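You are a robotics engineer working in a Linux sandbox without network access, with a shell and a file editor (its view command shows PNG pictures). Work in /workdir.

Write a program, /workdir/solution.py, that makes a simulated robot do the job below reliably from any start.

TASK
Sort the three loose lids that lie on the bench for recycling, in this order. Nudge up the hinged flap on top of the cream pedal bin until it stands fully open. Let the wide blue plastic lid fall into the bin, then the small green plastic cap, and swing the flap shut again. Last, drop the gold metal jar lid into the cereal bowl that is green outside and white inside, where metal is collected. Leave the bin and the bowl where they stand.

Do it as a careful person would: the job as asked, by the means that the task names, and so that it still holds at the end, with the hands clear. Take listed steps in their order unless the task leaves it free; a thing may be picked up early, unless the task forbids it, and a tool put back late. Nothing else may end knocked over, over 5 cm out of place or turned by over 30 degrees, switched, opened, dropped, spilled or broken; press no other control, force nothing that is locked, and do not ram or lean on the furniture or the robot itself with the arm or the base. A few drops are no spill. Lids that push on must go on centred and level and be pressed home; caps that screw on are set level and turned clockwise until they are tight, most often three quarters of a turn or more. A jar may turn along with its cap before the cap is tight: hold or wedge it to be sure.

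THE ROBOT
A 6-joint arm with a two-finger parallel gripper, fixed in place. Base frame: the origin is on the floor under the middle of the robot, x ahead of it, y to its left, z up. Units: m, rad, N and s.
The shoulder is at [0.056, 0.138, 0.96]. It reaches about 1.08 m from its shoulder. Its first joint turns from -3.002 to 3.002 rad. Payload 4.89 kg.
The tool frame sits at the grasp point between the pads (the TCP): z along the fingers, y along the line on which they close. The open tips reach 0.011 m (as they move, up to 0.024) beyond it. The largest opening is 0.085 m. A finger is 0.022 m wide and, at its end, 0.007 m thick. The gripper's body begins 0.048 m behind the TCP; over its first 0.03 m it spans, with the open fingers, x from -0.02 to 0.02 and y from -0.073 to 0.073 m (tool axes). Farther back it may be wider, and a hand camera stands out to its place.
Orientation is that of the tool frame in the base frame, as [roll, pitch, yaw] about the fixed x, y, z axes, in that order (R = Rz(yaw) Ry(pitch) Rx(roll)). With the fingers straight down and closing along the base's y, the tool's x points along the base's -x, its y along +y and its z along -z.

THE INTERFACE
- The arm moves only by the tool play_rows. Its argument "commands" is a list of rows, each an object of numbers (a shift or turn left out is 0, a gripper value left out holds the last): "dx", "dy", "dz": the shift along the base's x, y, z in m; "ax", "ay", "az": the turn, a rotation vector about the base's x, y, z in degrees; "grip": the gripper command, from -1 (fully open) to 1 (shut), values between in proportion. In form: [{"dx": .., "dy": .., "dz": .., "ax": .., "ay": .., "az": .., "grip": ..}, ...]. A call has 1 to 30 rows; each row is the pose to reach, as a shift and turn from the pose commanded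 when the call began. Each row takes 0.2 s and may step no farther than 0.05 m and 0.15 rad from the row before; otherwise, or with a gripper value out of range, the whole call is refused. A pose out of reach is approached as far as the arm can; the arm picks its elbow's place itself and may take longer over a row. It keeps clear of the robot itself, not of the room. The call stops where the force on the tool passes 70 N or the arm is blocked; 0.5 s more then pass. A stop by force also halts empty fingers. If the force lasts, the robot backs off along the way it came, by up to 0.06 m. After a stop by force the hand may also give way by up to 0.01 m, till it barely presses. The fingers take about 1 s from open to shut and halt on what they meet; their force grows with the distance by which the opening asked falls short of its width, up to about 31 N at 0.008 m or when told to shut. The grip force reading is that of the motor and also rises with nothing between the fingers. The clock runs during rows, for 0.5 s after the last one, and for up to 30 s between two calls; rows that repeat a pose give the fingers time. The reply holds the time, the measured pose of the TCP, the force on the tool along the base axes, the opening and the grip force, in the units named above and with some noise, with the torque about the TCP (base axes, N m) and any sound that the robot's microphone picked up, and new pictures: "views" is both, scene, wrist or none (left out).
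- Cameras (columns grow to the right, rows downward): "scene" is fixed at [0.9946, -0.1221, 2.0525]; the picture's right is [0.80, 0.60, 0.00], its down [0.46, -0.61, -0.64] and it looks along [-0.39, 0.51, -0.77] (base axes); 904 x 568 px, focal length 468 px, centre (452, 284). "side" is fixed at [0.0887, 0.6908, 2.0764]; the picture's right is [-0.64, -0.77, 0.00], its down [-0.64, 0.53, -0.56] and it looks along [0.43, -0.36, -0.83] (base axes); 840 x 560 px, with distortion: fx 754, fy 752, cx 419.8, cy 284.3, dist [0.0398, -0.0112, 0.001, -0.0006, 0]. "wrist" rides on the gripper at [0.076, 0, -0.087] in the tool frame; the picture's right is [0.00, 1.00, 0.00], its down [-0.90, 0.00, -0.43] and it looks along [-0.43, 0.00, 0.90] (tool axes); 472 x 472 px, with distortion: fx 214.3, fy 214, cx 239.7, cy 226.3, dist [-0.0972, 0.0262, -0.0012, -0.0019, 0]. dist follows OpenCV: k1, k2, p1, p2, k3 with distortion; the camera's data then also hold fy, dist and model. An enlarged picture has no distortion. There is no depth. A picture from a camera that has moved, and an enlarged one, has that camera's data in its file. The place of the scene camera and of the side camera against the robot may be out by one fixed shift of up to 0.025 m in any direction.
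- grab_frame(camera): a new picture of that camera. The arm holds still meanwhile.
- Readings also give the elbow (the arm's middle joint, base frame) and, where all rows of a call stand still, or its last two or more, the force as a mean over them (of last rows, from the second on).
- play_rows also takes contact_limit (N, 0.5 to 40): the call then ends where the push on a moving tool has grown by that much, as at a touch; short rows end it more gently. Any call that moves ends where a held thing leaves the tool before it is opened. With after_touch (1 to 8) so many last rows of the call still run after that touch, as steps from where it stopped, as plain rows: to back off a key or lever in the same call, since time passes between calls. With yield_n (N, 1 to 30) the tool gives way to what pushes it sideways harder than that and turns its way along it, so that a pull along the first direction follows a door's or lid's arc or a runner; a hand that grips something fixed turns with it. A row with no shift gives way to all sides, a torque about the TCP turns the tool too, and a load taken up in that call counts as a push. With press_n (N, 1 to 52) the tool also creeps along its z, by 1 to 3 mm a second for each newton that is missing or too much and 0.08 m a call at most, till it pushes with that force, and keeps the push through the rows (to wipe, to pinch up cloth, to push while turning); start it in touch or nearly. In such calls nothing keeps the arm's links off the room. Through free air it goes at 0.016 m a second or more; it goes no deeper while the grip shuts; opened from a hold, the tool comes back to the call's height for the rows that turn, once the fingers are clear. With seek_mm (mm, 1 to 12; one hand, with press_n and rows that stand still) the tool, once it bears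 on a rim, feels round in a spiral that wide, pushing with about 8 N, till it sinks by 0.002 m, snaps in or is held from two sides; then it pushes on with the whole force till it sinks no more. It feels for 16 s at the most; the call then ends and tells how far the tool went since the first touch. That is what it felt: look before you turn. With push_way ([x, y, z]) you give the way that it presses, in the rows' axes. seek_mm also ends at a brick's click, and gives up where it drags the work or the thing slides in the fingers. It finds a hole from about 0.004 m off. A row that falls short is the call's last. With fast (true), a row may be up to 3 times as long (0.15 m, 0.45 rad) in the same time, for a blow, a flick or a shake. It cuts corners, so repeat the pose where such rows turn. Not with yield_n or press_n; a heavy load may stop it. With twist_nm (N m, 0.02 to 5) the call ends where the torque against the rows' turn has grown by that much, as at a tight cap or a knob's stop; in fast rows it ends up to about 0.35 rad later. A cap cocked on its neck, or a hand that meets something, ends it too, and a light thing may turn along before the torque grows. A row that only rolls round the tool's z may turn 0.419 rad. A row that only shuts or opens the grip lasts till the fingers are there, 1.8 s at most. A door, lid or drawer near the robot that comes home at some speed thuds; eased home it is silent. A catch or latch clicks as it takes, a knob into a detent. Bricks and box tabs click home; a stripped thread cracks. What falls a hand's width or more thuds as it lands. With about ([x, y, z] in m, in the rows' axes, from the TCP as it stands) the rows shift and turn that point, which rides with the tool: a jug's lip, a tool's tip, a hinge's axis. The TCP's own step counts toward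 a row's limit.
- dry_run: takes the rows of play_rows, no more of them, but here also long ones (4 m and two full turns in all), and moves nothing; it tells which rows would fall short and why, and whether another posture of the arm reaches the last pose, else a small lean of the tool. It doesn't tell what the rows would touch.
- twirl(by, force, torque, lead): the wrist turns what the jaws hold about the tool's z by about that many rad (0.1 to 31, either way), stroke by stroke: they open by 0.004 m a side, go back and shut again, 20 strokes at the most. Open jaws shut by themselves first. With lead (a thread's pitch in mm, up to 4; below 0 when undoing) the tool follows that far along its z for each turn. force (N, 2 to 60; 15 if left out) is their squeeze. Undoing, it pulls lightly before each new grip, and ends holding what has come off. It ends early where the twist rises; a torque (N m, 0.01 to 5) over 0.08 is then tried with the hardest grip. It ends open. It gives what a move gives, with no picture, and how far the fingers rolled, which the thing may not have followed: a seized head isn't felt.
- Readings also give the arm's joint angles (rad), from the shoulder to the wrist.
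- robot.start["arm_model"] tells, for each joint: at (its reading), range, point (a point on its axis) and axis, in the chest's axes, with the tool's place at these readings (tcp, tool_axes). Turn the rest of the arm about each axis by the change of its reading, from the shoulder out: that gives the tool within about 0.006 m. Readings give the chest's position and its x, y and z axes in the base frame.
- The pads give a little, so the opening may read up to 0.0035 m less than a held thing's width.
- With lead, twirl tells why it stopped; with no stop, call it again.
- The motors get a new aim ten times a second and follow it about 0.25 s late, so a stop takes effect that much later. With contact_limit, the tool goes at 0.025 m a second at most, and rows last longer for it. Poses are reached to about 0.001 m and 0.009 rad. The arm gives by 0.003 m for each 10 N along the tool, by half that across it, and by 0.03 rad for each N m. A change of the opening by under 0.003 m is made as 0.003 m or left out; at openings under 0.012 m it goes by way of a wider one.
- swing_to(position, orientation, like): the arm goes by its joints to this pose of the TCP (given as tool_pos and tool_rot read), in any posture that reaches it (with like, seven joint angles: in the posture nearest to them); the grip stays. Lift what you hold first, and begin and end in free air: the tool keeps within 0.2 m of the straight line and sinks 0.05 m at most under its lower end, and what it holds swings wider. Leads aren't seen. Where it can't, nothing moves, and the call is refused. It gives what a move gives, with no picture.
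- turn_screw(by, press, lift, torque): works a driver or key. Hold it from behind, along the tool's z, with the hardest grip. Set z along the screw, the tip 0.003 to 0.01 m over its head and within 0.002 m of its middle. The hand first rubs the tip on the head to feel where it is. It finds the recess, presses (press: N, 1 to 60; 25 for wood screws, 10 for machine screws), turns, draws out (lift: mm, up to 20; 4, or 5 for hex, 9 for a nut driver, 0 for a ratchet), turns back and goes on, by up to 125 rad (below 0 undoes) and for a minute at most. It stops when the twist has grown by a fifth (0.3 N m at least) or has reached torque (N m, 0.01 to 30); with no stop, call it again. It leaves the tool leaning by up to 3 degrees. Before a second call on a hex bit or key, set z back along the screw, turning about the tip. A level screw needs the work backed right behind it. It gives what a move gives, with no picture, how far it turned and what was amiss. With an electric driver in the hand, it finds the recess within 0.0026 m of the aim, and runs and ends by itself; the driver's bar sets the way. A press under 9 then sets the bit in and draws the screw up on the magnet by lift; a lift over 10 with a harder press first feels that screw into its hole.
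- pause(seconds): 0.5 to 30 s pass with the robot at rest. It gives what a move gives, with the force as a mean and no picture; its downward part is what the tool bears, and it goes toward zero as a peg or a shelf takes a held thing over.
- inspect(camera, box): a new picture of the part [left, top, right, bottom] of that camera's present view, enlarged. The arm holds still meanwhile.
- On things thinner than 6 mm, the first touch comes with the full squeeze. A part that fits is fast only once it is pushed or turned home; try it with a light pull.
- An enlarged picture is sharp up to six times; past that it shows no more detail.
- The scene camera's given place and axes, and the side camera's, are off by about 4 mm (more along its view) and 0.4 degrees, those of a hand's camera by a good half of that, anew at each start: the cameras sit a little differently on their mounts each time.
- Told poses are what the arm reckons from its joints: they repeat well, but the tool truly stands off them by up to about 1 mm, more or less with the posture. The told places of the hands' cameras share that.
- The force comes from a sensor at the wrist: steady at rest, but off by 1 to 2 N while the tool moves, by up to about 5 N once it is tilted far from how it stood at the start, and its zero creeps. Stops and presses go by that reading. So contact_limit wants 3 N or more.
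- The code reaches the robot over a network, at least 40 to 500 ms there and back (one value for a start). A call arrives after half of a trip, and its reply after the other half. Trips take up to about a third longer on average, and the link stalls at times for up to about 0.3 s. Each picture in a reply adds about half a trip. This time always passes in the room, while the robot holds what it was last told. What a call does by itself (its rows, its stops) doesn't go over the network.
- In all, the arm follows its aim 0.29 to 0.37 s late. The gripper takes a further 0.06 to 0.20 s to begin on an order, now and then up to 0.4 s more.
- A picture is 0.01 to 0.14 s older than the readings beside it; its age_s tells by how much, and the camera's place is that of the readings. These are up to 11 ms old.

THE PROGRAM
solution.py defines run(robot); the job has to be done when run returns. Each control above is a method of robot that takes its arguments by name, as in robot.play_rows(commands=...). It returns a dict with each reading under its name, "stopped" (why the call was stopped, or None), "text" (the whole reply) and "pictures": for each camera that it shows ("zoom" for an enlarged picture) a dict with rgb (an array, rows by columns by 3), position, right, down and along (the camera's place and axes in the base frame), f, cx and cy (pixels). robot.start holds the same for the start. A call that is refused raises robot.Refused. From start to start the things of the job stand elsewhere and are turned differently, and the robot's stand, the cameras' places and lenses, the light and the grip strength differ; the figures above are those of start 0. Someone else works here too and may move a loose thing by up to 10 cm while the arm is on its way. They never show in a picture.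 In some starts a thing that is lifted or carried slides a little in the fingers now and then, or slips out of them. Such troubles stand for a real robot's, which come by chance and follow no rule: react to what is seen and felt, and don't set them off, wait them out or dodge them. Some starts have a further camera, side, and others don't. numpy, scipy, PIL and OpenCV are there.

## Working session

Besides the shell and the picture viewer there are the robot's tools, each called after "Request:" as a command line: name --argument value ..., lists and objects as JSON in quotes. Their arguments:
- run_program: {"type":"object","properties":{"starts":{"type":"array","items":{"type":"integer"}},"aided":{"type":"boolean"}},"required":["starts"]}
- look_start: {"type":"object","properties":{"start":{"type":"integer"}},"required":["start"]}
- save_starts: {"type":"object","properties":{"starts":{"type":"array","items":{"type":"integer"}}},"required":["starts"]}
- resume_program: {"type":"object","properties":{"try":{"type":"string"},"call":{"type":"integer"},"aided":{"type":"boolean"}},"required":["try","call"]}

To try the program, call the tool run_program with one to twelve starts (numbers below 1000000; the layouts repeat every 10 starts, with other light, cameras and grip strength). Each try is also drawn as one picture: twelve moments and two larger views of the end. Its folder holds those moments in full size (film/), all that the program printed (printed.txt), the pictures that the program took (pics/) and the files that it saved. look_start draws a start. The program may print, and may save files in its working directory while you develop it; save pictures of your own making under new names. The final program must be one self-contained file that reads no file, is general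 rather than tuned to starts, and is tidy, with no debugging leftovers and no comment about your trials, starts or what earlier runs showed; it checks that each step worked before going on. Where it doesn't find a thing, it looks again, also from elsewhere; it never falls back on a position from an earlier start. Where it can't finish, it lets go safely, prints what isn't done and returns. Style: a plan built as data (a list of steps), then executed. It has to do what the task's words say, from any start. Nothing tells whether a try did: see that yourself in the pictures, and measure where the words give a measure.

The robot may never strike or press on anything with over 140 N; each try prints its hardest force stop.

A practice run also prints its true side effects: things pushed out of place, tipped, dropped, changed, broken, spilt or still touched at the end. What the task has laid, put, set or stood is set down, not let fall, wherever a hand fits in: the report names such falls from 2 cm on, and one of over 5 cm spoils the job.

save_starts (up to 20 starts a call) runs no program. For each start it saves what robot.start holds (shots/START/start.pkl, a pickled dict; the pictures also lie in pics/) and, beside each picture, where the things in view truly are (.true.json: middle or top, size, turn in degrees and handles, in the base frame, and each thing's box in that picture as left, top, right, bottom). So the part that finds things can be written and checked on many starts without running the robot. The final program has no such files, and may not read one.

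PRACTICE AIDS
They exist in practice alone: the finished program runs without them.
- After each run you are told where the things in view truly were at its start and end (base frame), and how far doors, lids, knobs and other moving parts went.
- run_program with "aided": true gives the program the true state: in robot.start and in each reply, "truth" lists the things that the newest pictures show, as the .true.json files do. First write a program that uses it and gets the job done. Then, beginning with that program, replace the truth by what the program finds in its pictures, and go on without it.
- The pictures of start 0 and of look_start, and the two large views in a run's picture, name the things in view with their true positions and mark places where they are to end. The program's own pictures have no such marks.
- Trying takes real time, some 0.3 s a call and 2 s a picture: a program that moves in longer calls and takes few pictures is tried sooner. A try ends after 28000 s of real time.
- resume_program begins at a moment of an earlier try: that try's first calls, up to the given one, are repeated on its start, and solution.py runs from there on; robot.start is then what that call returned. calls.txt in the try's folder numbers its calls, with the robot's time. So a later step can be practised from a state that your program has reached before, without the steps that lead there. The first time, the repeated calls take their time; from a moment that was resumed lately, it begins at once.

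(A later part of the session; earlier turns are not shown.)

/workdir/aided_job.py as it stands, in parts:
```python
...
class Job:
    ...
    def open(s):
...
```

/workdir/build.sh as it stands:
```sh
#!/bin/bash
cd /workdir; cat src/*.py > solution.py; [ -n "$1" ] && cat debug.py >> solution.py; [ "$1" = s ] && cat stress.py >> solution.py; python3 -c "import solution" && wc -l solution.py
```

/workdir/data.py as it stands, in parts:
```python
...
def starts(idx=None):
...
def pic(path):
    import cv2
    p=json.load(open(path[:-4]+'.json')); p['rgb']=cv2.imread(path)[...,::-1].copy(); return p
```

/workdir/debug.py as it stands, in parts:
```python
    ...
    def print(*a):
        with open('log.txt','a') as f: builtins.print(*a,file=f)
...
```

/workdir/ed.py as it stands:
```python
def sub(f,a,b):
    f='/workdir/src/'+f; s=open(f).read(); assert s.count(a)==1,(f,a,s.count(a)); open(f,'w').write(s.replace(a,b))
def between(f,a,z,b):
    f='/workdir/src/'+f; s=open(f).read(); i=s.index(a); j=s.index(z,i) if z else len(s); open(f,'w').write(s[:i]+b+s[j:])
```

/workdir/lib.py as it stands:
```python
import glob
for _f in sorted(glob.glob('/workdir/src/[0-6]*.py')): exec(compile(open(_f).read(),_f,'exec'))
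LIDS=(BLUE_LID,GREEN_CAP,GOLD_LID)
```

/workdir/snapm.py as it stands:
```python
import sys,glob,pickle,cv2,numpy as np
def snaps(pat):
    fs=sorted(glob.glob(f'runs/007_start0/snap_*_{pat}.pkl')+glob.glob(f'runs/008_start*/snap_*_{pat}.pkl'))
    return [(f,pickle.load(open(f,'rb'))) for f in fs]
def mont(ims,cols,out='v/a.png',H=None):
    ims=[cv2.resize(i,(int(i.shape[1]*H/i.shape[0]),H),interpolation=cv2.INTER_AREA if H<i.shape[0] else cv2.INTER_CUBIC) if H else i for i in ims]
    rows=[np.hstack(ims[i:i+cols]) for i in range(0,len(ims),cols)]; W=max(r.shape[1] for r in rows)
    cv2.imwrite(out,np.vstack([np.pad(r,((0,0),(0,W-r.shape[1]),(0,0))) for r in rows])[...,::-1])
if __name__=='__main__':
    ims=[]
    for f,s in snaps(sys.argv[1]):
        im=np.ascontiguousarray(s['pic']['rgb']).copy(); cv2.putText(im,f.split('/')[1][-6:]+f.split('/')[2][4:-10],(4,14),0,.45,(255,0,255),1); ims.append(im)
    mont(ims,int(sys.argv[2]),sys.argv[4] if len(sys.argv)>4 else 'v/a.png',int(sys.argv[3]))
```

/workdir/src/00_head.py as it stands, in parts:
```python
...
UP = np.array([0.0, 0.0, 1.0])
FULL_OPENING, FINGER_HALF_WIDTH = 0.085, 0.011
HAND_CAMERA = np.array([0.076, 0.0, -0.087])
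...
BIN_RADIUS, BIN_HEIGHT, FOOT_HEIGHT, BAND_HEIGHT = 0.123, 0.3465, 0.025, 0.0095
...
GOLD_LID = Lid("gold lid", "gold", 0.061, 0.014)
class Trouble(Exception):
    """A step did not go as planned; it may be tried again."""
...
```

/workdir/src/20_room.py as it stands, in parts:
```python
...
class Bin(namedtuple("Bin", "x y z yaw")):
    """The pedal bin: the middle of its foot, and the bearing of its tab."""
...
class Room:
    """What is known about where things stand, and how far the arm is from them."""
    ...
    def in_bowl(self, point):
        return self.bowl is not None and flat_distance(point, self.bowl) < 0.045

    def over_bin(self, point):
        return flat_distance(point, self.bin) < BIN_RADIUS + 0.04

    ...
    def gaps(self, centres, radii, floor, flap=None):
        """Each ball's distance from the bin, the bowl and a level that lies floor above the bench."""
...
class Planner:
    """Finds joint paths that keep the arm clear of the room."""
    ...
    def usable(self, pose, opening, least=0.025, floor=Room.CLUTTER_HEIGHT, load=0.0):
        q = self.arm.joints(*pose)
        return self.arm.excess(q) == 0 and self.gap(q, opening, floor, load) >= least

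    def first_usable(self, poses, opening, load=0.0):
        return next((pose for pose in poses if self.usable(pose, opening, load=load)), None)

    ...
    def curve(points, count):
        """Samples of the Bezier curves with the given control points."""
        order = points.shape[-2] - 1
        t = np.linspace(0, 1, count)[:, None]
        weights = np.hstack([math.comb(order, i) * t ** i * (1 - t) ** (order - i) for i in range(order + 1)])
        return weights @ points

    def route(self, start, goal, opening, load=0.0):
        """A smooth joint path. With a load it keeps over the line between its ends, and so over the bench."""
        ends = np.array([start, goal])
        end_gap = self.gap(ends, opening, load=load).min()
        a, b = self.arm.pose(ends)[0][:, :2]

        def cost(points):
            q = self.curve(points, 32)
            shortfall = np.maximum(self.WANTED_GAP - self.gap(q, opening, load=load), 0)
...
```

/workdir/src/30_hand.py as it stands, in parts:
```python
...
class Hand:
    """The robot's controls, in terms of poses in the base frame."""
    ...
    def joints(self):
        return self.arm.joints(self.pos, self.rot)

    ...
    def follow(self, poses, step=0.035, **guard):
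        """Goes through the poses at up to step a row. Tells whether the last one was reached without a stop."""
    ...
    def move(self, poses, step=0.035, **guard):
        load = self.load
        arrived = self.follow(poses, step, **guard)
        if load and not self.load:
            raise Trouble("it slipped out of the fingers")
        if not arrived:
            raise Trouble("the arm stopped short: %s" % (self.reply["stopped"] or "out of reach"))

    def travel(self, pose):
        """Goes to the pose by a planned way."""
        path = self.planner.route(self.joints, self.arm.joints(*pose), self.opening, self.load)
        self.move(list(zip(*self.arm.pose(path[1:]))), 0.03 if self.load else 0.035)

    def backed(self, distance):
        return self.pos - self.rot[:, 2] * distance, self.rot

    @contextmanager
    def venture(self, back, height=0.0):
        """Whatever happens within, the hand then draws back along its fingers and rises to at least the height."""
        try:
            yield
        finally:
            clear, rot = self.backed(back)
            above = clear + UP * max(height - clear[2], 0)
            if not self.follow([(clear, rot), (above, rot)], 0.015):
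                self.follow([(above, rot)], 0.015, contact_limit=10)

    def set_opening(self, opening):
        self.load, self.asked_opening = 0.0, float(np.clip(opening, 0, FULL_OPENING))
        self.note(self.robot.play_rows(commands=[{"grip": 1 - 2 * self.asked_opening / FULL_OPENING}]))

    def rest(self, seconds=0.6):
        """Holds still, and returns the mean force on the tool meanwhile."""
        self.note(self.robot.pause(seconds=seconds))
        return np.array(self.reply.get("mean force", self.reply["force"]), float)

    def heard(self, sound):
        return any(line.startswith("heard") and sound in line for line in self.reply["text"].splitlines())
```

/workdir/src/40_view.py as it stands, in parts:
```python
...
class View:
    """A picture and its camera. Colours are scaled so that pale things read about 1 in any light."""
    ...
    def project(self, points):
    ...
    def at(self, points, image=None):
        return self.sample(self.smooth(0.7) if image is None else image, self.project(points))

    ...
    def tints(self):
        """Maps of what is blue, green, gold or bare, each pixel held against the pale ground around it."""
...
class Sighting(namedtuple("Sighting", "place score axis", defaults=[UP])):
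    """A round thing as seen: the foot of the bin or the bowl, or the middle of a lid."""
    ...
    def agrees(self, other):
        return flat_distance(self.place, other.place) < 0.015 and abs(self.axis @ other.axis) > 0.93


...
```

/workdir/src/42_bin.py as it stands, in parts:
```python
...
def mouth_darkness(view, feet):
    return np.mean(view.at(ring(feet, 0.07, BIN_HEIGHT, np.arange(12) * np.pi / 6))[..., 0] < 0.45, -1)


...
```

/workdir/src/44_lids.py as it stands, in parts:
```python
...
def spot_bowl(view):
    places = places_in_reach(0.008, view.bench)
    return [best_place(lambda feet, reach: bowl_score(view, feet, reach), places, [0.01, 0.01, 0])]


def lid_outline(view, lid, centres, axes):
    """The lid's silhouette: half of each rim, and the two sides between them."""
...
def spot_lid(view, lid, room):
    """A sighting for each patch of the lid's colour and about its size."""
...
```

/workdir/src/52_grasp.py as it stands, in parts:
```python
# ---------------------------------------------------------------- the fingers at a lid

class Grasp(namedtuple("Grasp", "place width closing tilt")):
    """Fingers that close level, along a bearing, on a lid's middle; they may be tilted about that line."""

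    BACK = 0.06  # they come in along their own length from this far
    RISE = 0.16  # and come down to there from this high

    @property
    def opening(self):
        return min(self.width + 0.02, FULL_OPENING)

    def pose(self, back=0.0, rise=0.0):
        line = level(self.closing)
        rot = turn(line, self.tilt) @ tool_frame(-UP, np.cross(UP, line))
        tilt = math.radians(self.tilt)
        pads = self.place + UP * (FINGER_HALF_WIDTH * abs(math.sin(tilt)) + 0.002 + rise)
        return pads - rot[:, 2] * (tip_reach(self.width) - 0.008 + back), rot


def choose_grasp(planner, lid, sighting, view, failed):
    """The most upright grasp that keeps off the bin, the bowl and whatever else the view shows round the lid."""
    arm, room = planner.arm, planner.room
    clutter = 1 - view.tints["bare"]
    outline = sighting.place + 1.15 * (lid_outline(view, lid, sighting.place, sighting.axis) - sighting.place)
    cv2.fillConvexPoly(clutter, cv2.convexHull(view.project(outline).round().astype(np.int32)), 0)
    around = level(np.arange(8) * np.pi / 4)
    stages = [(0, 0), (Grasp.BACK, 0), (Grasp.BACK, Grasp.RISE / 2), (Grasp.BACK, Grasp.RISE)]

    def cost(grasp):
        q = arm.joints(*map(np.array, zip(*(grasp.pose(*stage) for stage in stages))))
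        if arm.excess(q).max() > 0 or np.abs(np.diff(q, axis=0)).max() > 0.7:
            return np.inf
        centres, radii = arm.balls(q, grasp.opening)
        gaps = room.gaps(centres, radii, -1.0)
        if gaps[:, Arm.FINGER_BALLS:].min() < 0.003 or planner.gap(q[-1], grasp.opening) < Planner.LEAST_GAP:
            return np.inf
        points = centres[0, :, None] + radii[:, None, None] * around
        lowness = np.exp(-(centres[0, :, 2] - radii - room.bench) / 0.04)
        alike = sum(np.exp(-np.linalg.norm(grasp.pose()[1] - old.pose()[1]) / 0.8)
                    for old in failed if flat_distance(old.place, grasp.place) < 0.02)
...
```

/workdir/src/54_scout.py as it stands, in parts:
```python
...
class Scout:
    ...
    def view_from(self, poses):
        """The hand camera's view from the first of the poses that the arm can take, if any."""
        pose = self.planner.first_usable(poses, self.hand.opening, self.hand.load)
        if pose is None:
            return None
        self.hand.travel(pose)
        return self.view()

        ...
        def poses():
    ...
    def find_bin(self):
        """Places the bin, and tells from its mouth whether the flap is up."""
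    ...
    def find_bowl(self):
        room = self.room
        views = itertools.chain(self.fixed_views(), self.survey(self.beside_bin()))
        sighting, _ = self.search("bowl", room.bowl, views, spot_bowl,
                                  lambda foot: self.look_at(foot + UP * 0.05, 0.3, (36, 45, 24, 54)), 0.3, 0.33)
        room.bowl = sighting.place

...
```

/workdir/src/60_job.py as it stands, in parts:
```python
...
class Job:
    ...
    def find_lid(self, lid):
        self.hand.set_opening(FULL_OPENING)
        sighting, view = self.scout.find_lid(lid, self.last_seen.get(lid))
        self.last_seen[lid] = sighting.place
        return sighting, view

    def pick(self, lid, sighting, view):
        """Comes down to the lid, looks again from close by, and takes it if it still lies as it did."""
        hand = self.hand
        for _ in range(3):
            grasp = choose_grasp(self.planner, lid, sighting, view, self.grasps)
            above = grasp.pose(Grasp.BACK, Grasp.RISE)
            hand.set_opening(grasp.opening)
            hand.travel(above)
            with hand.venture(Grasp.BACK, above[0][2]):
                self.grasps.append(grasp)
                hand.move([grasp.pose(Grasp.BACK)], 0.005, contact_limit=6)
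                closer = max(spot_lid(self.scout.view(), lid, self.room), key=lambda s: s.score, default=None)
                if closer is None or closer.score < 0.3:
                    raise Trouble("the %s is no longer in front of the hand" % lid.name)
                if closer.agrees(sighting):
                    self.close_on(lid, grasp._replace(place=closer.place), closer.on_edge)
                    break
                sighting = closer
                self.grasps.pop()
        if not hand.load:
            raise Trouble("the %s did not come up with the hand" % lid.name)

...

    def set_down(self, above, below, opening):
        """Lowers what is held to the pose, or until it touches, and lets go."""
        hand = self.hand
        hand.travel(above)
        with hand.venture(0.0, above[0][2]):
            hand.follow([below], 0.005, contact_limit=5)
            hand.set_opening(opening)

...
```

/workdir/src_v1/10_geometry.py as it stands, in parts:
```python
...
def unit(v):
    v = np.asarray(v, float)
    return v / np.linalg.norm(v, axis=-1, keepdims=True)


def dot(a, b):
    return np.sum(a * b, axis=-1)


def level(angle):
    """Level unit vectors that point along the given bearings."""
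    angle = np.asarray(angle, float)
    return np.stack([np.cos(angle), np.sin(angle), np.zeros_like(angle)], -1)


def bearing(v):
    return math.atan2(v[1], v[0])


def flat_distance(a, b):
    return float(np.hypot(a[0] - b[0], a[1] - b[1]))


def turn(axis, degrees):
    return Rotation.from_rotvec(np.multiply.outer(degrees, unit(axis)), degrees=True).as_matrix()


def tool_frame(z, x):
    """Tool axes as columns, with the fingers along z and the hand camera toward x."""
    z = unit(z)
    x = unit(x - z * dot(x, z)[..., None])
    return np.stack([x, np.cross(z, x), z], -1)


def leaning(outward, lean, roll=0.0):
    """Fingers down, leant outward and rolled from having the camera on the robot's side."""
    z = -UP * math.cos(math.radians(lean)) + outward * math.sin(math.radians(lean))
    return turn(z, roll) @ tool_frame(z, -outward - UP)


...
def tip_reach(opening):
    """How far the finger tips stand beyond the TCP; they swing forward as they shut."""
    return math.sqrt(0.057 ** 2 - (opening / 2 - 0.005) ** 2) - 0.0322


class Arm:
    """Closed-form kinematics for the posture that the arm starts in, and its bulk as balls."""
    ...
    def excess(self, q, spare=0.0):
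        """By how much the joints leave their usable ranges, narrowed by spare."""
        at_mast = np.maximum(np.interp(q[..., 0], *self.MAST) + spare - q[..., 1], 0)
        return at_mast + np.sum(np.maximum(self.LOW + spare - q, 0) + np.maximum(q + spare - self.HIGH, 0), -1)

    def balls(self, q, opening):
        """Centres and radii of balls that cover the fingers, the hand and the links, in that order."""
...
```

```bash
cd /workdir && python3 - <<'E'
from ed import *
between('20_room.py','    def route(',None,'''    def bend(self, ends, lift, freedom, to_joints, cost):
        """Joints along a curve between the ends, whose inner control points are lifted, then moved to cost least."""
        best = np.linspace(*ends, 5)
        best[1:4] += lift
        for spread in np.geomspace(0.5, 0.03, 16):
            tries = np.repeat(best[None], 60, 0)
            tries[1:, 1:4] += self.random.normal(0, spread, (59, 3, 6)) * freedom
            ranked = tries[np.argsort(cost(to_joints(self.curve(tries, 32))))]
            finalists = np.array([ranked[0], ranked[:3].mean(0), ranked[:8].mean(0)])
            best = finalists[np.argmin(cost(to_joints(self.curve(finalists, 32))))]
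        return to_joints(self.curve(best, 160))

    def route(self, start, goal, opening, load=0.0):
        """A smooth joint path between two poses.

        A load is kept over the line between them and as level as it starts: a lid that falls flat stays near by.
        """
        arm = self.arm
        ends = np.array([arm.joints(*start), arm.joints(*goal)])
        end_gap = self.gap(ends, opening, load=load).min() - 0.002
        line = (goal[0] - start[0])[:2]

        def cost(q):
            shortfall = np.maximum(self.WANTED_GAP - self.gap(q, opening, load=load), 0)
            steps = np.linalg.norm(np.diff(q, axis=-2) * self.EFFORT, axis=-1)
            total = np.sqrt(31 * (steps ** 2).sum(-1)) + (900 * shortfall ** 2 + 30 * arm.excess(q)).sum(-1)
            if load:
                pos, rot = arm.pose(q)
                over = (pos - start[0])[..., :2]
                aside = over - np.clip(over @ line / max(line @ line, 1e-6), 0, 1)[..., None] * line
                total += (40 * dot(aside, aside) + 3 * (1 - rot[..., 2, :] @ start[1][2])).sum(-1)
            return total

        def from_space(points):
            turns = Rotation.from_rotvec(points[..., 3:].reshape(-1, 3)).as_matrix()
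            return arm.joints(points[..., :3], turns.reshape(points.shape[:-1] + (3, 3)) @ start[1])

        def ways():
            if load:
                shifts = np.block([[start[0], np.zeros(3)], [goal[0], Rotation.from_matrix(goal[1] @ start[1].T).as_rotvec()]])
                for lift in (0.0, 0.25):
                    yield self.bend(shifts, [0, 0, lift, 0, 0, 0], [0.2, 0.2, 0.4, 0, 0, 1], from_space, cost), self.LEAST_GAP
            else:
                yield np.linspace(*ends, 160), self.WANTED_GAP
            to_upright = (np.array([0, -0.2, 1.2, 2.6, 0, 0]) - ends.mean(0)) * [0, 1, 1, 1, 0, 0]
            for share in (0.0, 0.6, 1.0):
                yield self.bend(ends, share * to_upright, 1.0, np.asarray, cost), self.LEAST_GAP

        for q, least in ways():
            if (self.gap(q, opening, load=load).min() >= min(least, end_gap) and np.abs(np.diff(q, axis=0)).max() < 0.2
                    and arm.excess(q).max() <= arm.excess(ends).max() + 0.01):
                return q
        raise Trouble("no clear way for the arm")


''')
sub('30_hand.py','''self.planner.route(self.joints, self.arm.joints(*pose), self.opening, self.load)''','''self.planner.route((self.pos, self.rot), pose, self.opening, self.load)''')
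sub('30_hand.py','''    def backed(self, distance):
        return self.pos - self.rot[:, 2] * distance, self.rot

''','''    def attitudes(self, place):
        """Ways to hold the load at the place: turned along with the arm or otherwise, and at first not tipped."""
        outward = self.arm.outward(place)
        swing = math.degrees(bearing(outward) - bearing(self.arm.outward(self.pos)))
        for tip, yaw in itertools.product((0, 15, 30, -15, 45, -30), (0, 20, -20, 45, -45, 90, -90, 135, -135, 180)):
            yield turn(np.cross(outward, UP), tip) @ turn(UP, swing + yaw) @ self.rot

''')
sub('30_hand.py','''            clear, rot = self.backed(back)
''','''            clear, rot = self.pos - self.rot[:, 2] * back, self.rot
''')
open('src/52_grasp.py','w').write('''# ---------------------------------------------------------------- the fingers at a lid

class Grasp(namedtuple("Grasp", "place width closing tilt play straight_down")):
    """Fingers that close on a lid's middle along a level line, about which they may be tilted.

    They open by play more than the lid's width, and come in straight down or along their own length.
    """

    BACK = 0.06  # the length of that last stretch
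    RISE = 0.16  # and of the descent before it

    @property
    def opening(self):
        return min(self.width + self.play, FULL_OPENING)

    @property
    def rot(self):
        line = level(self.closing)
        return turn(line, self.tilt) @ tool_frame(-UP, np.cross(UP, line))

    @property
    def way_in(self):
        return -UP if self.straight_down else self.rot[:, 2]

    def pose(self, back=0.0, rise=0.0):
        rot = self.rot
        pads = self.place + UP * (FINGER_HALF_WIDTH * abs(rot[2, 0]) + rise) - self.way_in * back
        return pads - rot[:, 2] * (tip_reach(self.width) - 0.008), rot


def choose_grasp(planner, lid, sighting, view, lean, failed):
    """A grasp that keeps off the bin, the bowl and whatever else the view shows round the lid.

    It should lean outward by about lean, give the hand camera a steep view and be unlike those that failed.
    """
    arm, room = planner.arm, planner.room
    clutter = 1 - view.tints["bare"]
    outline = sighting.place + 1.15 * (lid_outline(view, lid, sighting.place, sighting.axis) - sighting.place)
    cv2.fillConvexPoly(clutter, cv2.convexHull(view.project(outline).round().astype(np.int32)), 0)
    around = level(np.arange(8) * np.pi / 4)
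    wanted = leaning(arm.outward(sighting.place), lean)[:, 2]
    failed = [old.rot for old in failed if flat_distance(old.place, sighting.place) < 0.02]
    stages = [(0, 0), (Grasp.BACK / 2, 0), (Grasp.BACK, 0), (Grasp.BACK, Grasp.RISE / 2), (Grasp.BACK, Grasp.RISE)]

    def dislike(grasp):
        rot = grasp.rot
        flatness = 1 + unit(rot @ (UP * 0.04 - HAND_CAMERA))[2]
        return (0.6 * np.linalg.norm(rot[:, 2] - wanted) + 1.5 * max(flatness - 0.35, 0) + 30 * (0.02 - grasp.play)
                + 0.1 * (not grasp.straight_down) + sum(np.exp(-np.linalg.norm(rot - old) / 0.8) for old in failed))

    def risk(grasp):
        q = arm.joints(*map(np.array, zip(*(grasp.pose(*stage) for stage in stages))))
        if arm.excess(q, spare=0.03).max() > 0 or np.abs(np.diff(q, axis=0)).max() > 0.7:
            return np.inf
        centres, radii = arm.balls(q, grasp.opening)
        body, gap = slice(Arm.FINGER_BALLS, None), room.gaps(centres, radii, -1.0).min()
        if (room.gaps(centres[:, body], radii[body], 0.0).min() < 0.003 or gap < -0.012
                or planner.gap(q[-1], grasp.opening) < Planner.LEAST_GAP):
            return np.inf
        lowness = np.exp(-np.maximum(centres[0, :, 2] - radii - room.bench, 0) / 0.04)
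        in_the_way = view.at(centres[0, :, None] + radii[:, None, None] * around, clutter).mean(-1)
        return in_the_way @ lowness + 100 * max(0.012 - gap, 0) + abs(q[0, 5]) / 40

    if sighting.on_edge:
        lines = [((lid.height, lid.diameter)[i % 2], bearing(sighting.axis) + i * np.pi / 2) for i in range(4)]
    else:
        lines = [(lid.diameter, closing) for closing in np.radians(np.arange(0, 360, 12))]
    options = itertools.product(lines, range(-54, 55, 18), (0.02, 0.011), (True, False))
    grasps = [Grasp(sighting.place, *line, *rest) for line, *rest in options]
    best, least = None, np.inf
    for cost, grasp in sorted(zip(map(dislike, grasps), grasps), key=lambda pair: pair[0]):
        if cost < least and (cost := cost + risk(grasp)) < least:
            best, least = grasp, cost
    if best is None:
        raise Trouble("the %s lies where the hand cannot take it" % lid.name)
    return best


''')
between('60_job.py','    def pick(','    def set_down','''    def pick(self, lid, lean, sighting, view):
        """Comes down to the lid, looks again from close by, and takes it if it still lies as it did."""
        hand = self.hand
        for _ in range(3):
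            grasp = choose_grasp(self.planner, lid, sighting, view, lean, self.grasps)
            above = grasp.pose(Grasp.BACK, Grasp.RISE)
            hand.set_opening(grasp.opening)
            hand.travel(above)
            with hand.venture(0.0 if grasp.straight_down else Grasp.BACK, above[0][2]):
                self.grasps.append(grasp)
                hand.move([grasp.pose(Grasp.BACK)], 0.005, contact_limit=6)
                closer = max(spot_lid(self.scout.view(), lid, self.room), key=lambda s: s.score, default=None)
                if closer is None or closer.score < 0.25:
                    raise Trouble("the %s is no longer in front of the hand" % lid.name)
                if closer.agrees(sighting):
                    self.close_on(lid, grasp._replace(place=closer.place), closer.on_edge)
                    break
                sighting = closer
                self.grasps.pop()
        if not hand.load:
            raise Trouble("the %s did not come up with the hand" % lid.name)

    def close_on(self, lid, grasp, on_edge):
        """Feels for the ground beside a flat lid, lifts the tips by as much as they swing forward, and grips."""
        hand = self.hand
        hand.move([grasp.pose(Grasp.BACK)], 0.01)
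        if not (hand.follow([grasp.pose(0.007)], 0.004, contact_limit=5)
                and hand.follow([grasp.pose(0 if on_edge else -0.028)], 0.002, contact_limit=5)):
            swing = (tip_reach(grasp.width) - tip_reach(grasp.opening)) * grasp.rot[:, 2] @ grasp.way_in
            hand.move([(hand.pos - grasp.way_in * (swing + 0.003), hand.rot)], 0.005)
        hand.set_opening(grasp.width - 0.014)
        if abs(hand.opening - grasp.width) > 0.005:
            missed = hand.opening
            hand.set_opening(grasp.opening)
            raise Trouble("the fingers closed to %.3f m, not on the %s" % (missed, lid.name))
        hand.load = lid.diameter / 2

    def into_bin(self, lid):
        hand, room = self.hand, self.room
        if not hand.load:
            try:
                self.pick(lid, 54, *self.find_lid(lid))
            except Missing:
                if lid not in self.last_seen or hand.last_held_at is None or not room.over_bin(hand.last_held_at):
                    raise
                print("The %s left the fingers over the bin and is not on the bench: taken to be inside." % lid.name)
                hand.last_held_at = None
                return
        mouth = room.bin.foot + room.bin.front * 0.02 + UP * BIN_HEIGHT
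        view = self.scout.view_from((mouth + UP * height, rot) for rot in hand.attitudes(mouth) for height in (0.06, 0.08, 0.1))
        if view is None or mouth_darkness(view, room.bin.foot) < 0.6:
            self.scout.find_bin()
            raise Trouble("the bin's mouth is not under the hand")
        hand.set_opening(FULL_OPENING)
        landed = hand.heard("thud")
        hand.rest(1.0)
        if not (landed or hand.heard("thud")):
            raise Trouble("the %s was not heard to land" % lid.name)
        hand.last_held_at = None

    def into_bowl(self, lid):
        hand, room = self.hand, self.room
        if not hand.load:
            sighting, view = self.find_lid(lid)
            if room.in_bowl(sighting.place):
                return
            self.pick(lid, 25, sighting, view)
        opening = min(hand.opening + 0.012, FULL_OPENING)
        for rot, height in itertools.product(hand.attitudes(room.bowl), (0.04, 0.05, 0.06, 0.07, 0.085)):
            above, inside = (room.bowl + UP * 0.2, rot), (room.bowl + UP * height, rot)
            if self.planner.usable(above, opening) and self.planner.usable(inside, opening, least=0.005, floor=0):
                break
        else:
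            raise Trouble("the hand cannot reach into the bowl")
        hand.travel(above)
        bowl, = spot_bowl(self.scout.view())
        if bowl.score < 0.27 or flat_distance(bowl.place, room.bowl) > 0.015:
            self.scout.find_bowl()
            raise Trouble("the bowl was not under the hand")
        self.set_down(inside, opening)
        self.last_seen[lid] = room.bowl
        if not room.in_bowl(self.find_lid(lid)[0].place):
            raise Trouble("the %s is not in the bowl" % lid.name)

''')
between('60_job.py','    def set_down','Step = ','''    def set_down(self, pose, opening):
        """Lowers what is held to the pose, or until it touches, lets go and comes back up."""
        hand = self.hand
        with hand.venture(0.0, hand.pos[2]):
            hand.follow([pose], 0.005, contact_limit=5)
            hand.set_opening(opening)

    def let_go(self):
        """Puts a lid that is still held back where it was taken from."""
        if self.hand.load:
            grasp = self.grasps[-1]
            self.hand.travel(grasp.pose(0, Grasp.BACK + Grasp.RISE))
            self.set_down(grasp.pose(0, -0.01), grasp.opening)


''')
E
cat > tc.py <<'E'
from data import *
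from lib import *
import time,sys
for n,p,tr,seen,st in starts(range(10)):
    if 'scene' not in n: continue
    arm=Arm(st); room=Room(); room.bench=.9; pl=Planner(arm,room); t=tr['flap']
    u=unit(np.cross(UP,t['axis'])); c=np.array(t['pivot'])+u*.126; room.bin=Bin(c[0],c[1],.9,bearing(u)); room.bowl=np.array(tr['bowl']['centre'][:2]+[.9])
    v=View(p,.9); v.tints['bare'][:]=1
    class R: start=st
    h=Hand(R,pl); out=n
    for lid in LIDS:
        room.flap=0 if lid is GOLD_LID else 94
        t0=time.time(); c=np.array(tr[lid.colour]['centre']); g=choose_grasp(pl,lid,Sighting(c,1),v,25 if lid is GOLD_LID else 54,[]); t1=time.time()
        h.pos,h.rot=g.pose(g.BACK,g.RISE); load=lid.diameter/2
        if lid is GOLD_LID:
            for rot,hh in itertools.product(h.attitudes(room.bowl),(.04,.05,.06,.07,.085)):
                goal=(room.bowl+UP*.2,rot)
                if pl.usable(goal,.073) and pl.usable((room.bowl+UP*hh,rot),.073,least=.005,floor=0): break
        else:
            mouth=room.bin.foot+room.bin.front*.02+UP*BIN_HEIGHT
            goal=pl.first_usable(((mouth+UP*z,rot) for rot in h.attitudes(mouth) for z in (.06,.08,.1)),lid.diameter,load); hh=goal[0][2]-mouth[2]
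        q=pl.route((h.pos,h.rot),goal,lid.diameter,load); P,Rr=arm.pose(q)
        tilt=np.degrees(np.arccos(np.clip(Rr[:,2,:]@h.rot[2],-1,1))); L=unit((goal[0]-h.pos)*[1,1,0]); a=(P-h.pos)@np.cross(UP,L)
        out+=' | t%d q6 %.1f h%.2f tilt%.0f top%.2f side%.0f,%.0f gap%.0f %.1f+%.1fs'%(g.tilt,q[0,5],hh,tilt.max(),P[:,2].max()-.9,a.min()*1e3,a.max()*1e3,pl.gap(q,lid.diameter,load=load).min()*1e3,t1-t0,time.time()-t1)
    print(out)
E
python3 tc.py
```

```text
s0_scene | t54 q6 -2.9 h0.08 tilt0 top0.69 side-11,28 gap35 0.1+0.3s | t54 q6 -2.9 h0.06 tilt0 top0.49 side-21,127 gap18 0.1+0.3s | t-18 q6 -0.0 h0.06 tilt15 top0.24 side-0,1 gap71 0.1+0.3s
s1_scene | t54 q6 -2.9 h0.08 tilt0 top0.69 side-3,5 gap30 0.1+0.3s | t54 q6 2.9 h0.06 tilt0 top0.69 side-4,15 gap33 0.1+0.3s | t-18 q6 0.0 h0.05 tilt0 top0.25 side-1,0 gap27 0.1+0.3s
s2_scene | t54 q6 2.9 h0.08 tilt0 top0.69 side-5,12 gap36 0.1+0.3s | t54 q6 2.9 h0.06 tilt0 top0.41 side-28,119 gap26 0.1+0.3s | t-18 q6 0.0 h0.06 tilt15 top0.24 side-1,0 gap48 0.1+0.3s
s3_scene | t54 q6 -2.9 h0.08 tilt0 top0.70 side-14,10 gap35 0.1+0.3s | t54 q6 2.8 h0.06 tilt0 top0.54 side-25,150 gap19 0.1+0.3s | t-18 q6 -0.0 h0.05 tilt0 top0.25 side-1,0 gap70 0.1+0.3s
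s4_scene | t54 q6 -2.9 h0.08 tilt0 top0.69 side-7,26 gap34 0.1+0.3s | t54 q6 3.0 h0.06 tilt0 top0.41 side-23,117 gap18 0.1+0.3s | t-18 q6 -0.1 h0.05 tilt0 top0.24 side-2,0 gap28 0.1+0.3s
s5_scene | t54 q6 2.9 h0.08 tilt0 top0.69 side-7,5 gap36 0.1+0.3s | t54 q6 2.9 h0.06 tilt0 top0.41 side-37,152 gap17 0.1+0.3s | t-18 q6 0.0 h0.05 tilt0 top0.24 side-0,0 gap70 0.1+0.3s
s6_scene | t54 q6 2.9 h0.08 tilt0 top0.43 side-2,1 gap42 0.1+0.3s | t54 q6 -2.9 h0.06 tilt0 top0.42 side-3,0 gap33 0.1+0.3s | t-18 q6 0.0 h0.06 tilt15 top0.24 side-1,0 gap61 0.1+0.3s
s7_scene | t54 q6 -2.9 h0.08 tilt0 top0.69 side-11,28 gap35 0.1+0.3s | t54 q6 -2.9 h0.06 tilt0 top0.49 side-21,127 gap18 0.1+0.3s | t-18 q6 -0.0 h0.06 tilt15 top0.24 side-0,0 gap71 0.1+0.3s
s8_scene | t54 q6 2.9 h0.08 tilt0 top0.43 side-2,-0 gap42 0.1+0.3s | t54 q6 2.9 h0.06 tilt0 top0.42 side-3,2 gap33 0.1+0.3s | t-18 q6 0.0 h0.06 tilt15 top0.24 side-1,0 gap64 0.1+0.3s
s9_scene | t54 q6 2.9 h0.08 tilt0 top0.69 side-8,9 gap39 0.1+0.3s | t54 q6 2.9 h0.06 tilt0 top0.41 side-17,120 gap24 0.1+0.3s | t-18 q6 0.0 h0.05 tilt0 top0.26 side-1,1 gap70 0.1+0.3s
```

```bash
cd /workdir && python3 - <<'E'
from ed import *
sub('20_room.py','for lift in (0.0, 0.25):','for lift in (0.35, 0.0):')
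sub('20_room.py','(40 * dot(aside','(100 * dot(aside')
sub('30_hand.py','(0, 15, 30, -15, 45, -30)','(0, 8, 16, 30, -15, 45, -30)')
sub('60_job.py','room.bin.foot) < 0.6','room.bin.foot) < 0.7')
E
python3 tc.py | cut -c1-230; ./build.sh d
```

```text
s0_scene | t54 q6 -2.9 h0.08 tilt0 top0.69 side-3,5 gap37 0.1+0.3s | t54 q6 -2.9 h0.06 tilt0 top0.68 side-15,33 gap12 0.1+0.3s | t-18 q6 -0.0 h0.06 tilt8 top0.31 side-0,2 gap63 0.1+0.3s
s1_scene | t54 q6 -2.9 h0.08 tilt0 top0.69 side-6,6 gap30 0.1+0.3s | t54 q6 2.9 h0.06 tilt0 top0.68 side-0,2 gap33 0.1+0.3s | t-18 q6 0.0 h0.05 tilt0 top0.26 side-2,0 gap27 0.1+0.3s
s2_scene | t54 q6 2.9 h0.08 tilt0 top0.69 side-0,9 gap32 0.1+0.3s | t54 q6 2.9 h0.06 tilt0 top0.68 side-3,5 gap33 0.1+0.3s | t-18 q6 0.0 h0.06 tilt8 top0.28 side-2,0 gap57 0.1+0.3s
s3_scene | t54 q6 -2.9 h0.08 tilt0 top0.69 side-0,2 gap36 0.1+0.3s | t54 q6 2.8 h0.06 tilt0 top0.69 side-5,3 gap33 0.1+0.3s | t-18 q6 -0.0 h0.05 tilt0 top0.26 side-0,1 gap69 0.1+0.3s
s4_scene | t54 q6 -2.9 h0.08 tilt0 top0.69 side-0,20 gap32 0.1+0.3s | t54 q6 3.0 h0.06 tilt0 top0.68 side-1,2 gap33 0.1+0.3s | t-18 q6 -0.1 h0.05 tilt0 top0.24 side-2,1 gap28 0.1+0.3s
s5_scene | t54 q6 2.9 h0.08 tilt0 top0.69 side-2,5 gap36 0.1+0.3s | t54 q6 2.9 h0.06 tilt0 top0.68 side-2,7 gap33 0.1+0.3s | t-18 q6 0.0 h0.05 tilt0 top0.25 side-1,0 gap70 0.1+0.3s
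s6_scene | t54 q6 2.9 h0.08 tilt0 top0.43 side-1,1 gap42 0.1+0.3s | t54 q6 -2.9 h0.06 tilt0 top0.42 side-1,2 gap33 0.1+0.3s | t-18 q6 0.0 h0.06 tilt16 top0.24 side0,1 gap63 0.1+0.3s
s7_scene | t54 q6 -2.9 h0.08 tilt0 top0.69 side-3,5 gap37 0.1+0.3s | t54 q6 -2.9 h0.06 tilt0 top0.68 side-15,33 gap12 0.1+0.3s | t-18 q6 -0.0 h0.06 tilt8 top0.29 side-1,0 gap70 0.1+0.3s
s8_scene | t54 q6 2.9 h0.08 tilt0 top0.44 side-1,-0 gap42 0.1+0.3s | t54 q6 2.9 h0.06 tilt0 top0.43 side-2,0 gap33 0.1+0.3s | t-18 q6 0.0 h0.06 tilt16 top0.29 side-1,0 gap66 0.1+0.3s
s9_scene | t54 q6 2.9 h0.08 tilt0 top0.69 side-0,2 gap37 0.1+0.3s | t54 q6 2.9 h0.06 tilt0 top0.69 side-7,11 gap33 0.1+0.3s | t-18 q6 0.0 h0.05 tilt0 top0.31 side-0,1 gap70 0.1+0.3s
1242 solution.py
```

Request:
run_program --starts '[32,35]'

```text
start 32: the program ran to its end; ended at 273 s after 128 calls; force stops 0; side effects: none; picture: runs/015_start32/film.png
truly, at the start (base frame, m): pedal bin lid middle [0.515, 0.517, 1.263], turned to -0.0 degrees (shut 0.0, open 94.0); lid middle [0.87, 0.163, 0.913], turned -45.0 degrees; pedal bin middle [0.516, 0.516, 1.072], turned -135.0 degrees; lid middle [0.7, 0.276, 0.909], turned -45.0 degrees; lid middle [0.799, 0.233, 0.907], turned -45.0 degrees; cereal bowl middle [0.873, 0.416, 0.934], turned 59.0 degrees
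truly, at the end (base frame, m): pedal bin lid middle [0.515, 0.517, 1.263], turned to -0.0 degrees (shut 0.0, open 94.0); lid middle [0.504, 0.537, 0.937], turned 3.0 degrees; pedal bin middle [0.516, 0.516, 1.072], turned -135.0 degrees; lid middle [0.504, 0.539, 0.959], turned -16.0 degrees; lid middle [0.877, 0.417, 0.915], turned -33.0 degrees; cereal bowl middle [0.873, 0.416, 0.934], turned 59.0 degrees; mug middle [1.089, 0.198, 0.947], turned 155.0 degrees; kitchen scale tare button middle [1.067, 0.508, 0.919], slid to -0.0 (shut 0.0, open 0.002); sink stopper middle [1.16, 0.339, 0.917], turned -45.0 degrees; mug middle [0.658, 0.615, 0.947], turned -75.0 degrees; kettle lid middle [0.858, 0.739, 1.115], turned to -0.0 degrees (shut 0.0, open 82.0); kitchen scale middle [1.089, 0.608, 0.909], turned -45.0 degrees
truly, parts that move: pedal bin lid turns from 0 (shut) to 94 (open) degrees: -0 at the start, -0 to 94 on the way, -0 at the end; kettle lid turns from 0 (shut) to 82 (open) degrees: -0 at the start, -0 to -0 on the way, -0 at the end; kitchen scale tare button slides from 0 (shut) to 2 (open) mm: -0 at the start, -0 to -0 on the way, -0 at the end; pedal turns from 0 (shut) to 6 (open) degrees: -0 at the start, -0 to -0 on the way, -0 at the end; toaster browning dial turns from 0 (shut) to 250 (open) degrees: 100 at the start, 100 to 100 on the way, 100 at the end; toaster cancel button slides from 0 (shut) to 2 (open) mm: -0 at the start, -0 to -0 on the way, -0 at the end; toaster lever slides from 0 (shut) to 76 (open) mm: -0 at the start, -0 to -0 on the way, -0 at the end; cutlery drawer slides from 0 (shut) to 380 (open) mm: 0.1 at the start, 0.1 to 0.1 on the way, 0.1 at the end
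Trying to let the blue lid fall into the bin: the bin's mouth is not under the hand.
All steps are done.

start 35: the program ran to its end; ended at 269 s after 123 calls; force stops 0; side effects: none; picture: runs/015_start35/film.png
truly, at the start (base frame, m): pedal bin lid middle [0.404, 0.533, 1.263], turned to -0.0 degrees (shut 0.0, open 94.0); lid middle [0.87, 0.163, 0.913], turned -45.0 degrees; pedal bin middle [0.405, 0.532, 1.072], turned -138.0 degrees; lid middle [0.7, 0.276, 0.909], turned -45.0 degrees; lid middle [0.799, 0.233, 0.907], turned -45.0 degrees; cereal bowl middle [0.81, 0.447, 0.934], turned 88.0 degrees
truly, at the end (base frame, m): pedal bin lid middle [0.404, 0.533, 1.263], turned to -0.0 degrees (shut 0.0, open 94.0); pedal bin middle [0.405, 0.532, 1.072], turned -138.0 degrees; lid middle [0.396, 0.553, 0.959], turned -11.0 degrees; lid middle [0.813, 0.449, 0.915], turned -27.0 degrees; cereal bowl middle [0.81, 0.447, 0.934], turned 88.0 degrees; mug middle [0.658, 0.615, 0.947], turned -75.0 degrees; kettle lid middle [0.858, 0.739, 1.115], turned to -0.0 degrees (shut 0.0, open 82.0); kitchen scale tare button middle [1.067, 0.508, 0.919], slid to -0.0 (shut 0.0, open 0.002); mug middle [1.089, 0.198, 0.947], turned 155.0 degrees
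truly, parts that move: pedal bin lid turns from 0 (shut) to 94 (open) degrees: -0 at the start, -0 to 94 on the way, -0 at the end; kettle lid turns from 0 (shut) to 82 (open) degrees: -0 at the start, -0 to -0 on the way, -0 at the end; kitchen scale tare button slides from 0 (shut) to 2 (open) mm: -0 at the start, -0 to -0 on the way, -0 at the end; towel drawer slides from 0 (shut) to 380 (open) mm: 0 at the start, 0 to 0 on the way, 0 at the end; pedal turns from 0 (shut) to 6 (open) degrees: -0 at the start, -0 to -0 on the way, -0 at the end; toaster browning dial turns from 0 (shut) to 250 (open) degrees: 100 at the start, 100 to 100 on the way, 100 at the end; toaster cancel button slides from 0 (shut) to 2 (open) mm: -0 at the start, -0 to -0 on the way, -0 at the end; kettle switch turns from 0 (shut) to 14 (open) degrees: 0 at the start, 0 to 0 on the way, 0 at the end
All steps are done.
```

```bash
cd /workdir; grep -hE 'spot_lid|grasp|grip|mouth|bowl|heard' runs/015_start*/log.txt | grep -v ', 2\.[0-9]*\]$' | cut -c1-110; ls runs/015_start32/pics/*wrist.png | tr '\n' ' ' | sed 's#runs/015_start32/pics/##g'
```

```text
      mouth 0.00
      spot_bowl [0.874, 0.418, 0.897] 0.48 eye[0.7, 0.36, 1.19]
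      mouth 0.00
      spot_lid [0.87, 0.164, 0.91] 0.49 [1.083, 0.194, 0.93] 0.30E9 eye[0.86, 0.16, 1.26]
      choose_grasp [0.87, 0.164, 0.91] w0.066 cl84 tilt-18
      spot_lid [0.869, 0.165, 0.91] 0.54 eye[0.77, 0.18, 1.04]
 101.8 grip [0.866, 0.165, 0.923] 0.0655
      mouth 0.67
      mouth 0.92
Trying to let the blue lid fall into the bin: the bin's mouth is not under the hand.
      mouth 1.00
 127.7 [0.5012, 0.5338, 1.3255] F [-1.3, 0.7, 1.2] w 0.0851  ['heard: thud, thud']
      spot_lid [0.698, 0.278, 0.907] 0.55 eye[0.69, 0.28, 1.26]
      choose_grasp [0.698, 0.278, 0.907] w0.037 cl312 tilt54
      spot_lid [0.703, 0.278, 0.907] 0.60 eye[0.67, 0.25, 1.1]
 164.6 grip [0.695, 0.27, 0.925] 0.0363
      mouth 0.92
 178.0 [0.5023, 0.5327, 1.3052] F [-2.9, 0.4, 1.6] w 0.0849  ['heard: thud']
      mouth 1.00
      spot_lid [0.799, 0.237, 0.904] 0.38 eye[0.79, 0.24, 1.25]
      choose_grasp [0.799, 0.237, 0.904] w0.061 cl96 tilt-18
      spot_lid [0.798, 0.237, 0.904] 0.50 eye[0.7, 0.23, 1.04]
 248.7 grip [0.794, 0.236, 0.925] 0.0605
      spot_bowl [0.874, 0.418, 0.897] 0.49 eye[0.77, 0.39, 1.14]
      spot_lid [0.877, 0.418, 0.912] 0.48 eye[0.8, 0.39, 1.24]
      mouth 0.00
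      spot_bowl [0.809, 0.448, 0.901] 0.56 eye[0.65, 0.37, 1.19]
      mouth 0.00
      spot_lid  eye[0.44, -0.66, 1.26]
      spot_lid [0.871, 0.163, 0.914] 0.58 [1.083, 0.196, 0.934] 0.30E10 eye[0.88, 0.16, 1.26]
      choose_grasp [0.871, 0.163, 0.914] w0.066 cl72 tilt-18
      spot_lid [0.868, 0.165, 0.914] 0.57 eye[0.77, 0.19, 1.05]
 108.8 grip [0.865, 0.166, 0.923] 0.0644
      mouth 0.92
 123.5 [0.3875, 0.5473, 1.3276] F [-0.5, 0.2, 0.3] w 0.085  ['heard: thud']
      spot_lid [0.698, 0.278, 0.91] 0.61 eye[0.71, 0.28, 1.26]
      choose_grasp [0.698, 0.278, 0.91] w0.037 cl264 tilt36
      spot_lid [0.698, 0.275, 0.91] 0.63 eye[0.7, 0.28, 1.1]
 159.5 grip [0.69, 0.276, 0.928] 0.0363
      mouth 1.00
 173.6 [0.3876, 0.5478, 1.3077] F [-1.5, 0.4, 0.7] w 0.085  ['heard: thud']
      mouth 1.00
      spot_lid [0.801, 0.236, 0.909] 0.48 eye[0.8, 0.22, 1.26]
      choose_grasp [0.801, 0.236, 0.909] w0.061 cl96 tilt-18
      spot_lid [0.793, 0.237, 0.909] 0.56 [1.143, 0.361, 0.909] 0.17 eye[0.7, 0.22, 1.04]
 245.1 grip [0.79, 0.237, 0.924] 0.0605
      spot_bowl [0.807, 0.448, 0.902] 0.55 eye[0.72, 0.41, 1.16]
      spot_lid [0.814, 0.451, 0.917] 0.48 eye[0.74, 0.42, 1.24]
000_wrist.png 005_wrist.png 008_wrist.png 011_wrist.png 015_wrist.png 053_wrist.png 058_wrist.png 065_wrist.png 078_wrist.png 081_wrist.png 085_wrist.png 093_wrist.png 099_wrist.png 110_wrist.png 115_wrist.png 120_wrist.png 129_wrist.png 134_wrist.png 140_wrist.png 149_wrist.png 157_wrist.png 
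```

```bash
cd /workdir && grep -h -E 'spot_lid.*, 2\.[0-9]*\]$' runs/01[125]_start*/log.txt | awk 'NF>7' | cut -c15-140 | head -30; python3 - <<'E'
from data import *
from lib import *
from snapm import mont
ims=[]
for f in ('runs/015_start32/pics/058_wrist.png','runs/015_start32/pics/093_wrist.png','runs/015_start32/pics/099_wrist.png'):
    p=pic(f); v=View(p,.9); ims+=[p['rgb'],(np.dstack([v.tints['bare']]*3)*255).astype(np.uint8)]
ims=ims[:4]+[ims[4],pic('runs/015_start32/pics/078_wrist.png')['rgb']]
mont(ims,3,H=400)
E
```

```text
 [0.273, -0.613, 0.915] 0.61 [0.297, -0.853, 0.915] 0.29 [0.334, -0.803, 0.935] 0.20E63 eye[-0.33, -0.59, 2.26]
 [0.387, -0.44, 0.911] 0.69 eye[-0.33, -0.59, 2.26]
 [0.345, -0.541, 0.908] 0.55 eye[-0.33, -0.59, 2.26]
 [0.872, 0.161, 0.913] 0.58 [1.066, 0.22, 0.933] 0.19E-36 eye[0.86, -0.15, 2.03]
 [0.701, 0.275, 0.909] 0.69 eye[0.86, -0.15, 2.03]
 [0.872, 0.09, 0.913] 0.60 [1.112, 0.113, 0.913] 0.27 [1.065, 0.152, 0.933] 0.18E-37 eye[0.8, -0.54, 2.25]
 [0.701, 0.204, 0.909] 0.69 eye[0.8, -0.54, 2.25]
 [0.8, 0.162, 0.906] 0.56 eye[0.8, -0.54, 2.25]
 [0.859, 0.17, 0.911] 0.61 eye[1.44, -0.22, 2.1]
 [0.687, 0.285, 0.907] 0.68 eye[1.44, -0.22, 2.1]
 [0.729, -0.495, 0.912] 0.60 [0.895, -0.649, 0.932] 0.24E3 [0.904, -0.605, 0.932] 0.20E-24 eye[0.32, -0.68, 2.03]
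 [0.689, -0.292, 0.908] 0.69 eye[0.32, -0.68, 2.03]
 [0.729, -0.394, 0.906] 0.55 eye[0.32, -0.68, 2.03]
 [0.872, 0.16, 0.914] 0.59 [1.065, 0.219, 0.934] 0.21E143 eye[0.86, -0.15, 2.03]
 [0.701, 0.275, 0.91] 0.69 eye[0.86, -0.15, 2.03]
 [0.8, 0.234, 0.906] 0.54 eye[0.86, -0.15, 2.03]
 [0.862, 0.162, 0.91] 0.60 [1.047, 0.202, 0.93] 0.20E-8 eye[1.06, -0.03, 2.02]
 [0.69, 0.277, 0.907] 0.71 eye[1.06, -0.03, 2.02]
 [0.791, 0.236, 0.904] 0.52 eye[1.06, -0.03, 2.02]
 [0.441, -0.663, 0.914] 0.25 eye[0.1, 0.79, 2.05]
 [0.877, 0.161, 0.914] 0.56 [1.071, 0.206, 0.934] 0.22E18 eye[0.89, -0.13, 2.05]
 [0.751, -0.355, 0.91] 0.15 eye[0.1, 0.79, 2.05]
 [0.706, 0.276, 0.91] 0.65 eye[0.89, -0.13, 2.05]
 [0.803, 0.22, 0.909] 0.56 [0.291, 0.443, 0.932] 0.23E-54 [0.193, 0.445, 0.932] 0.19E-30 eye[0.1, 0.79, 2.05]
```

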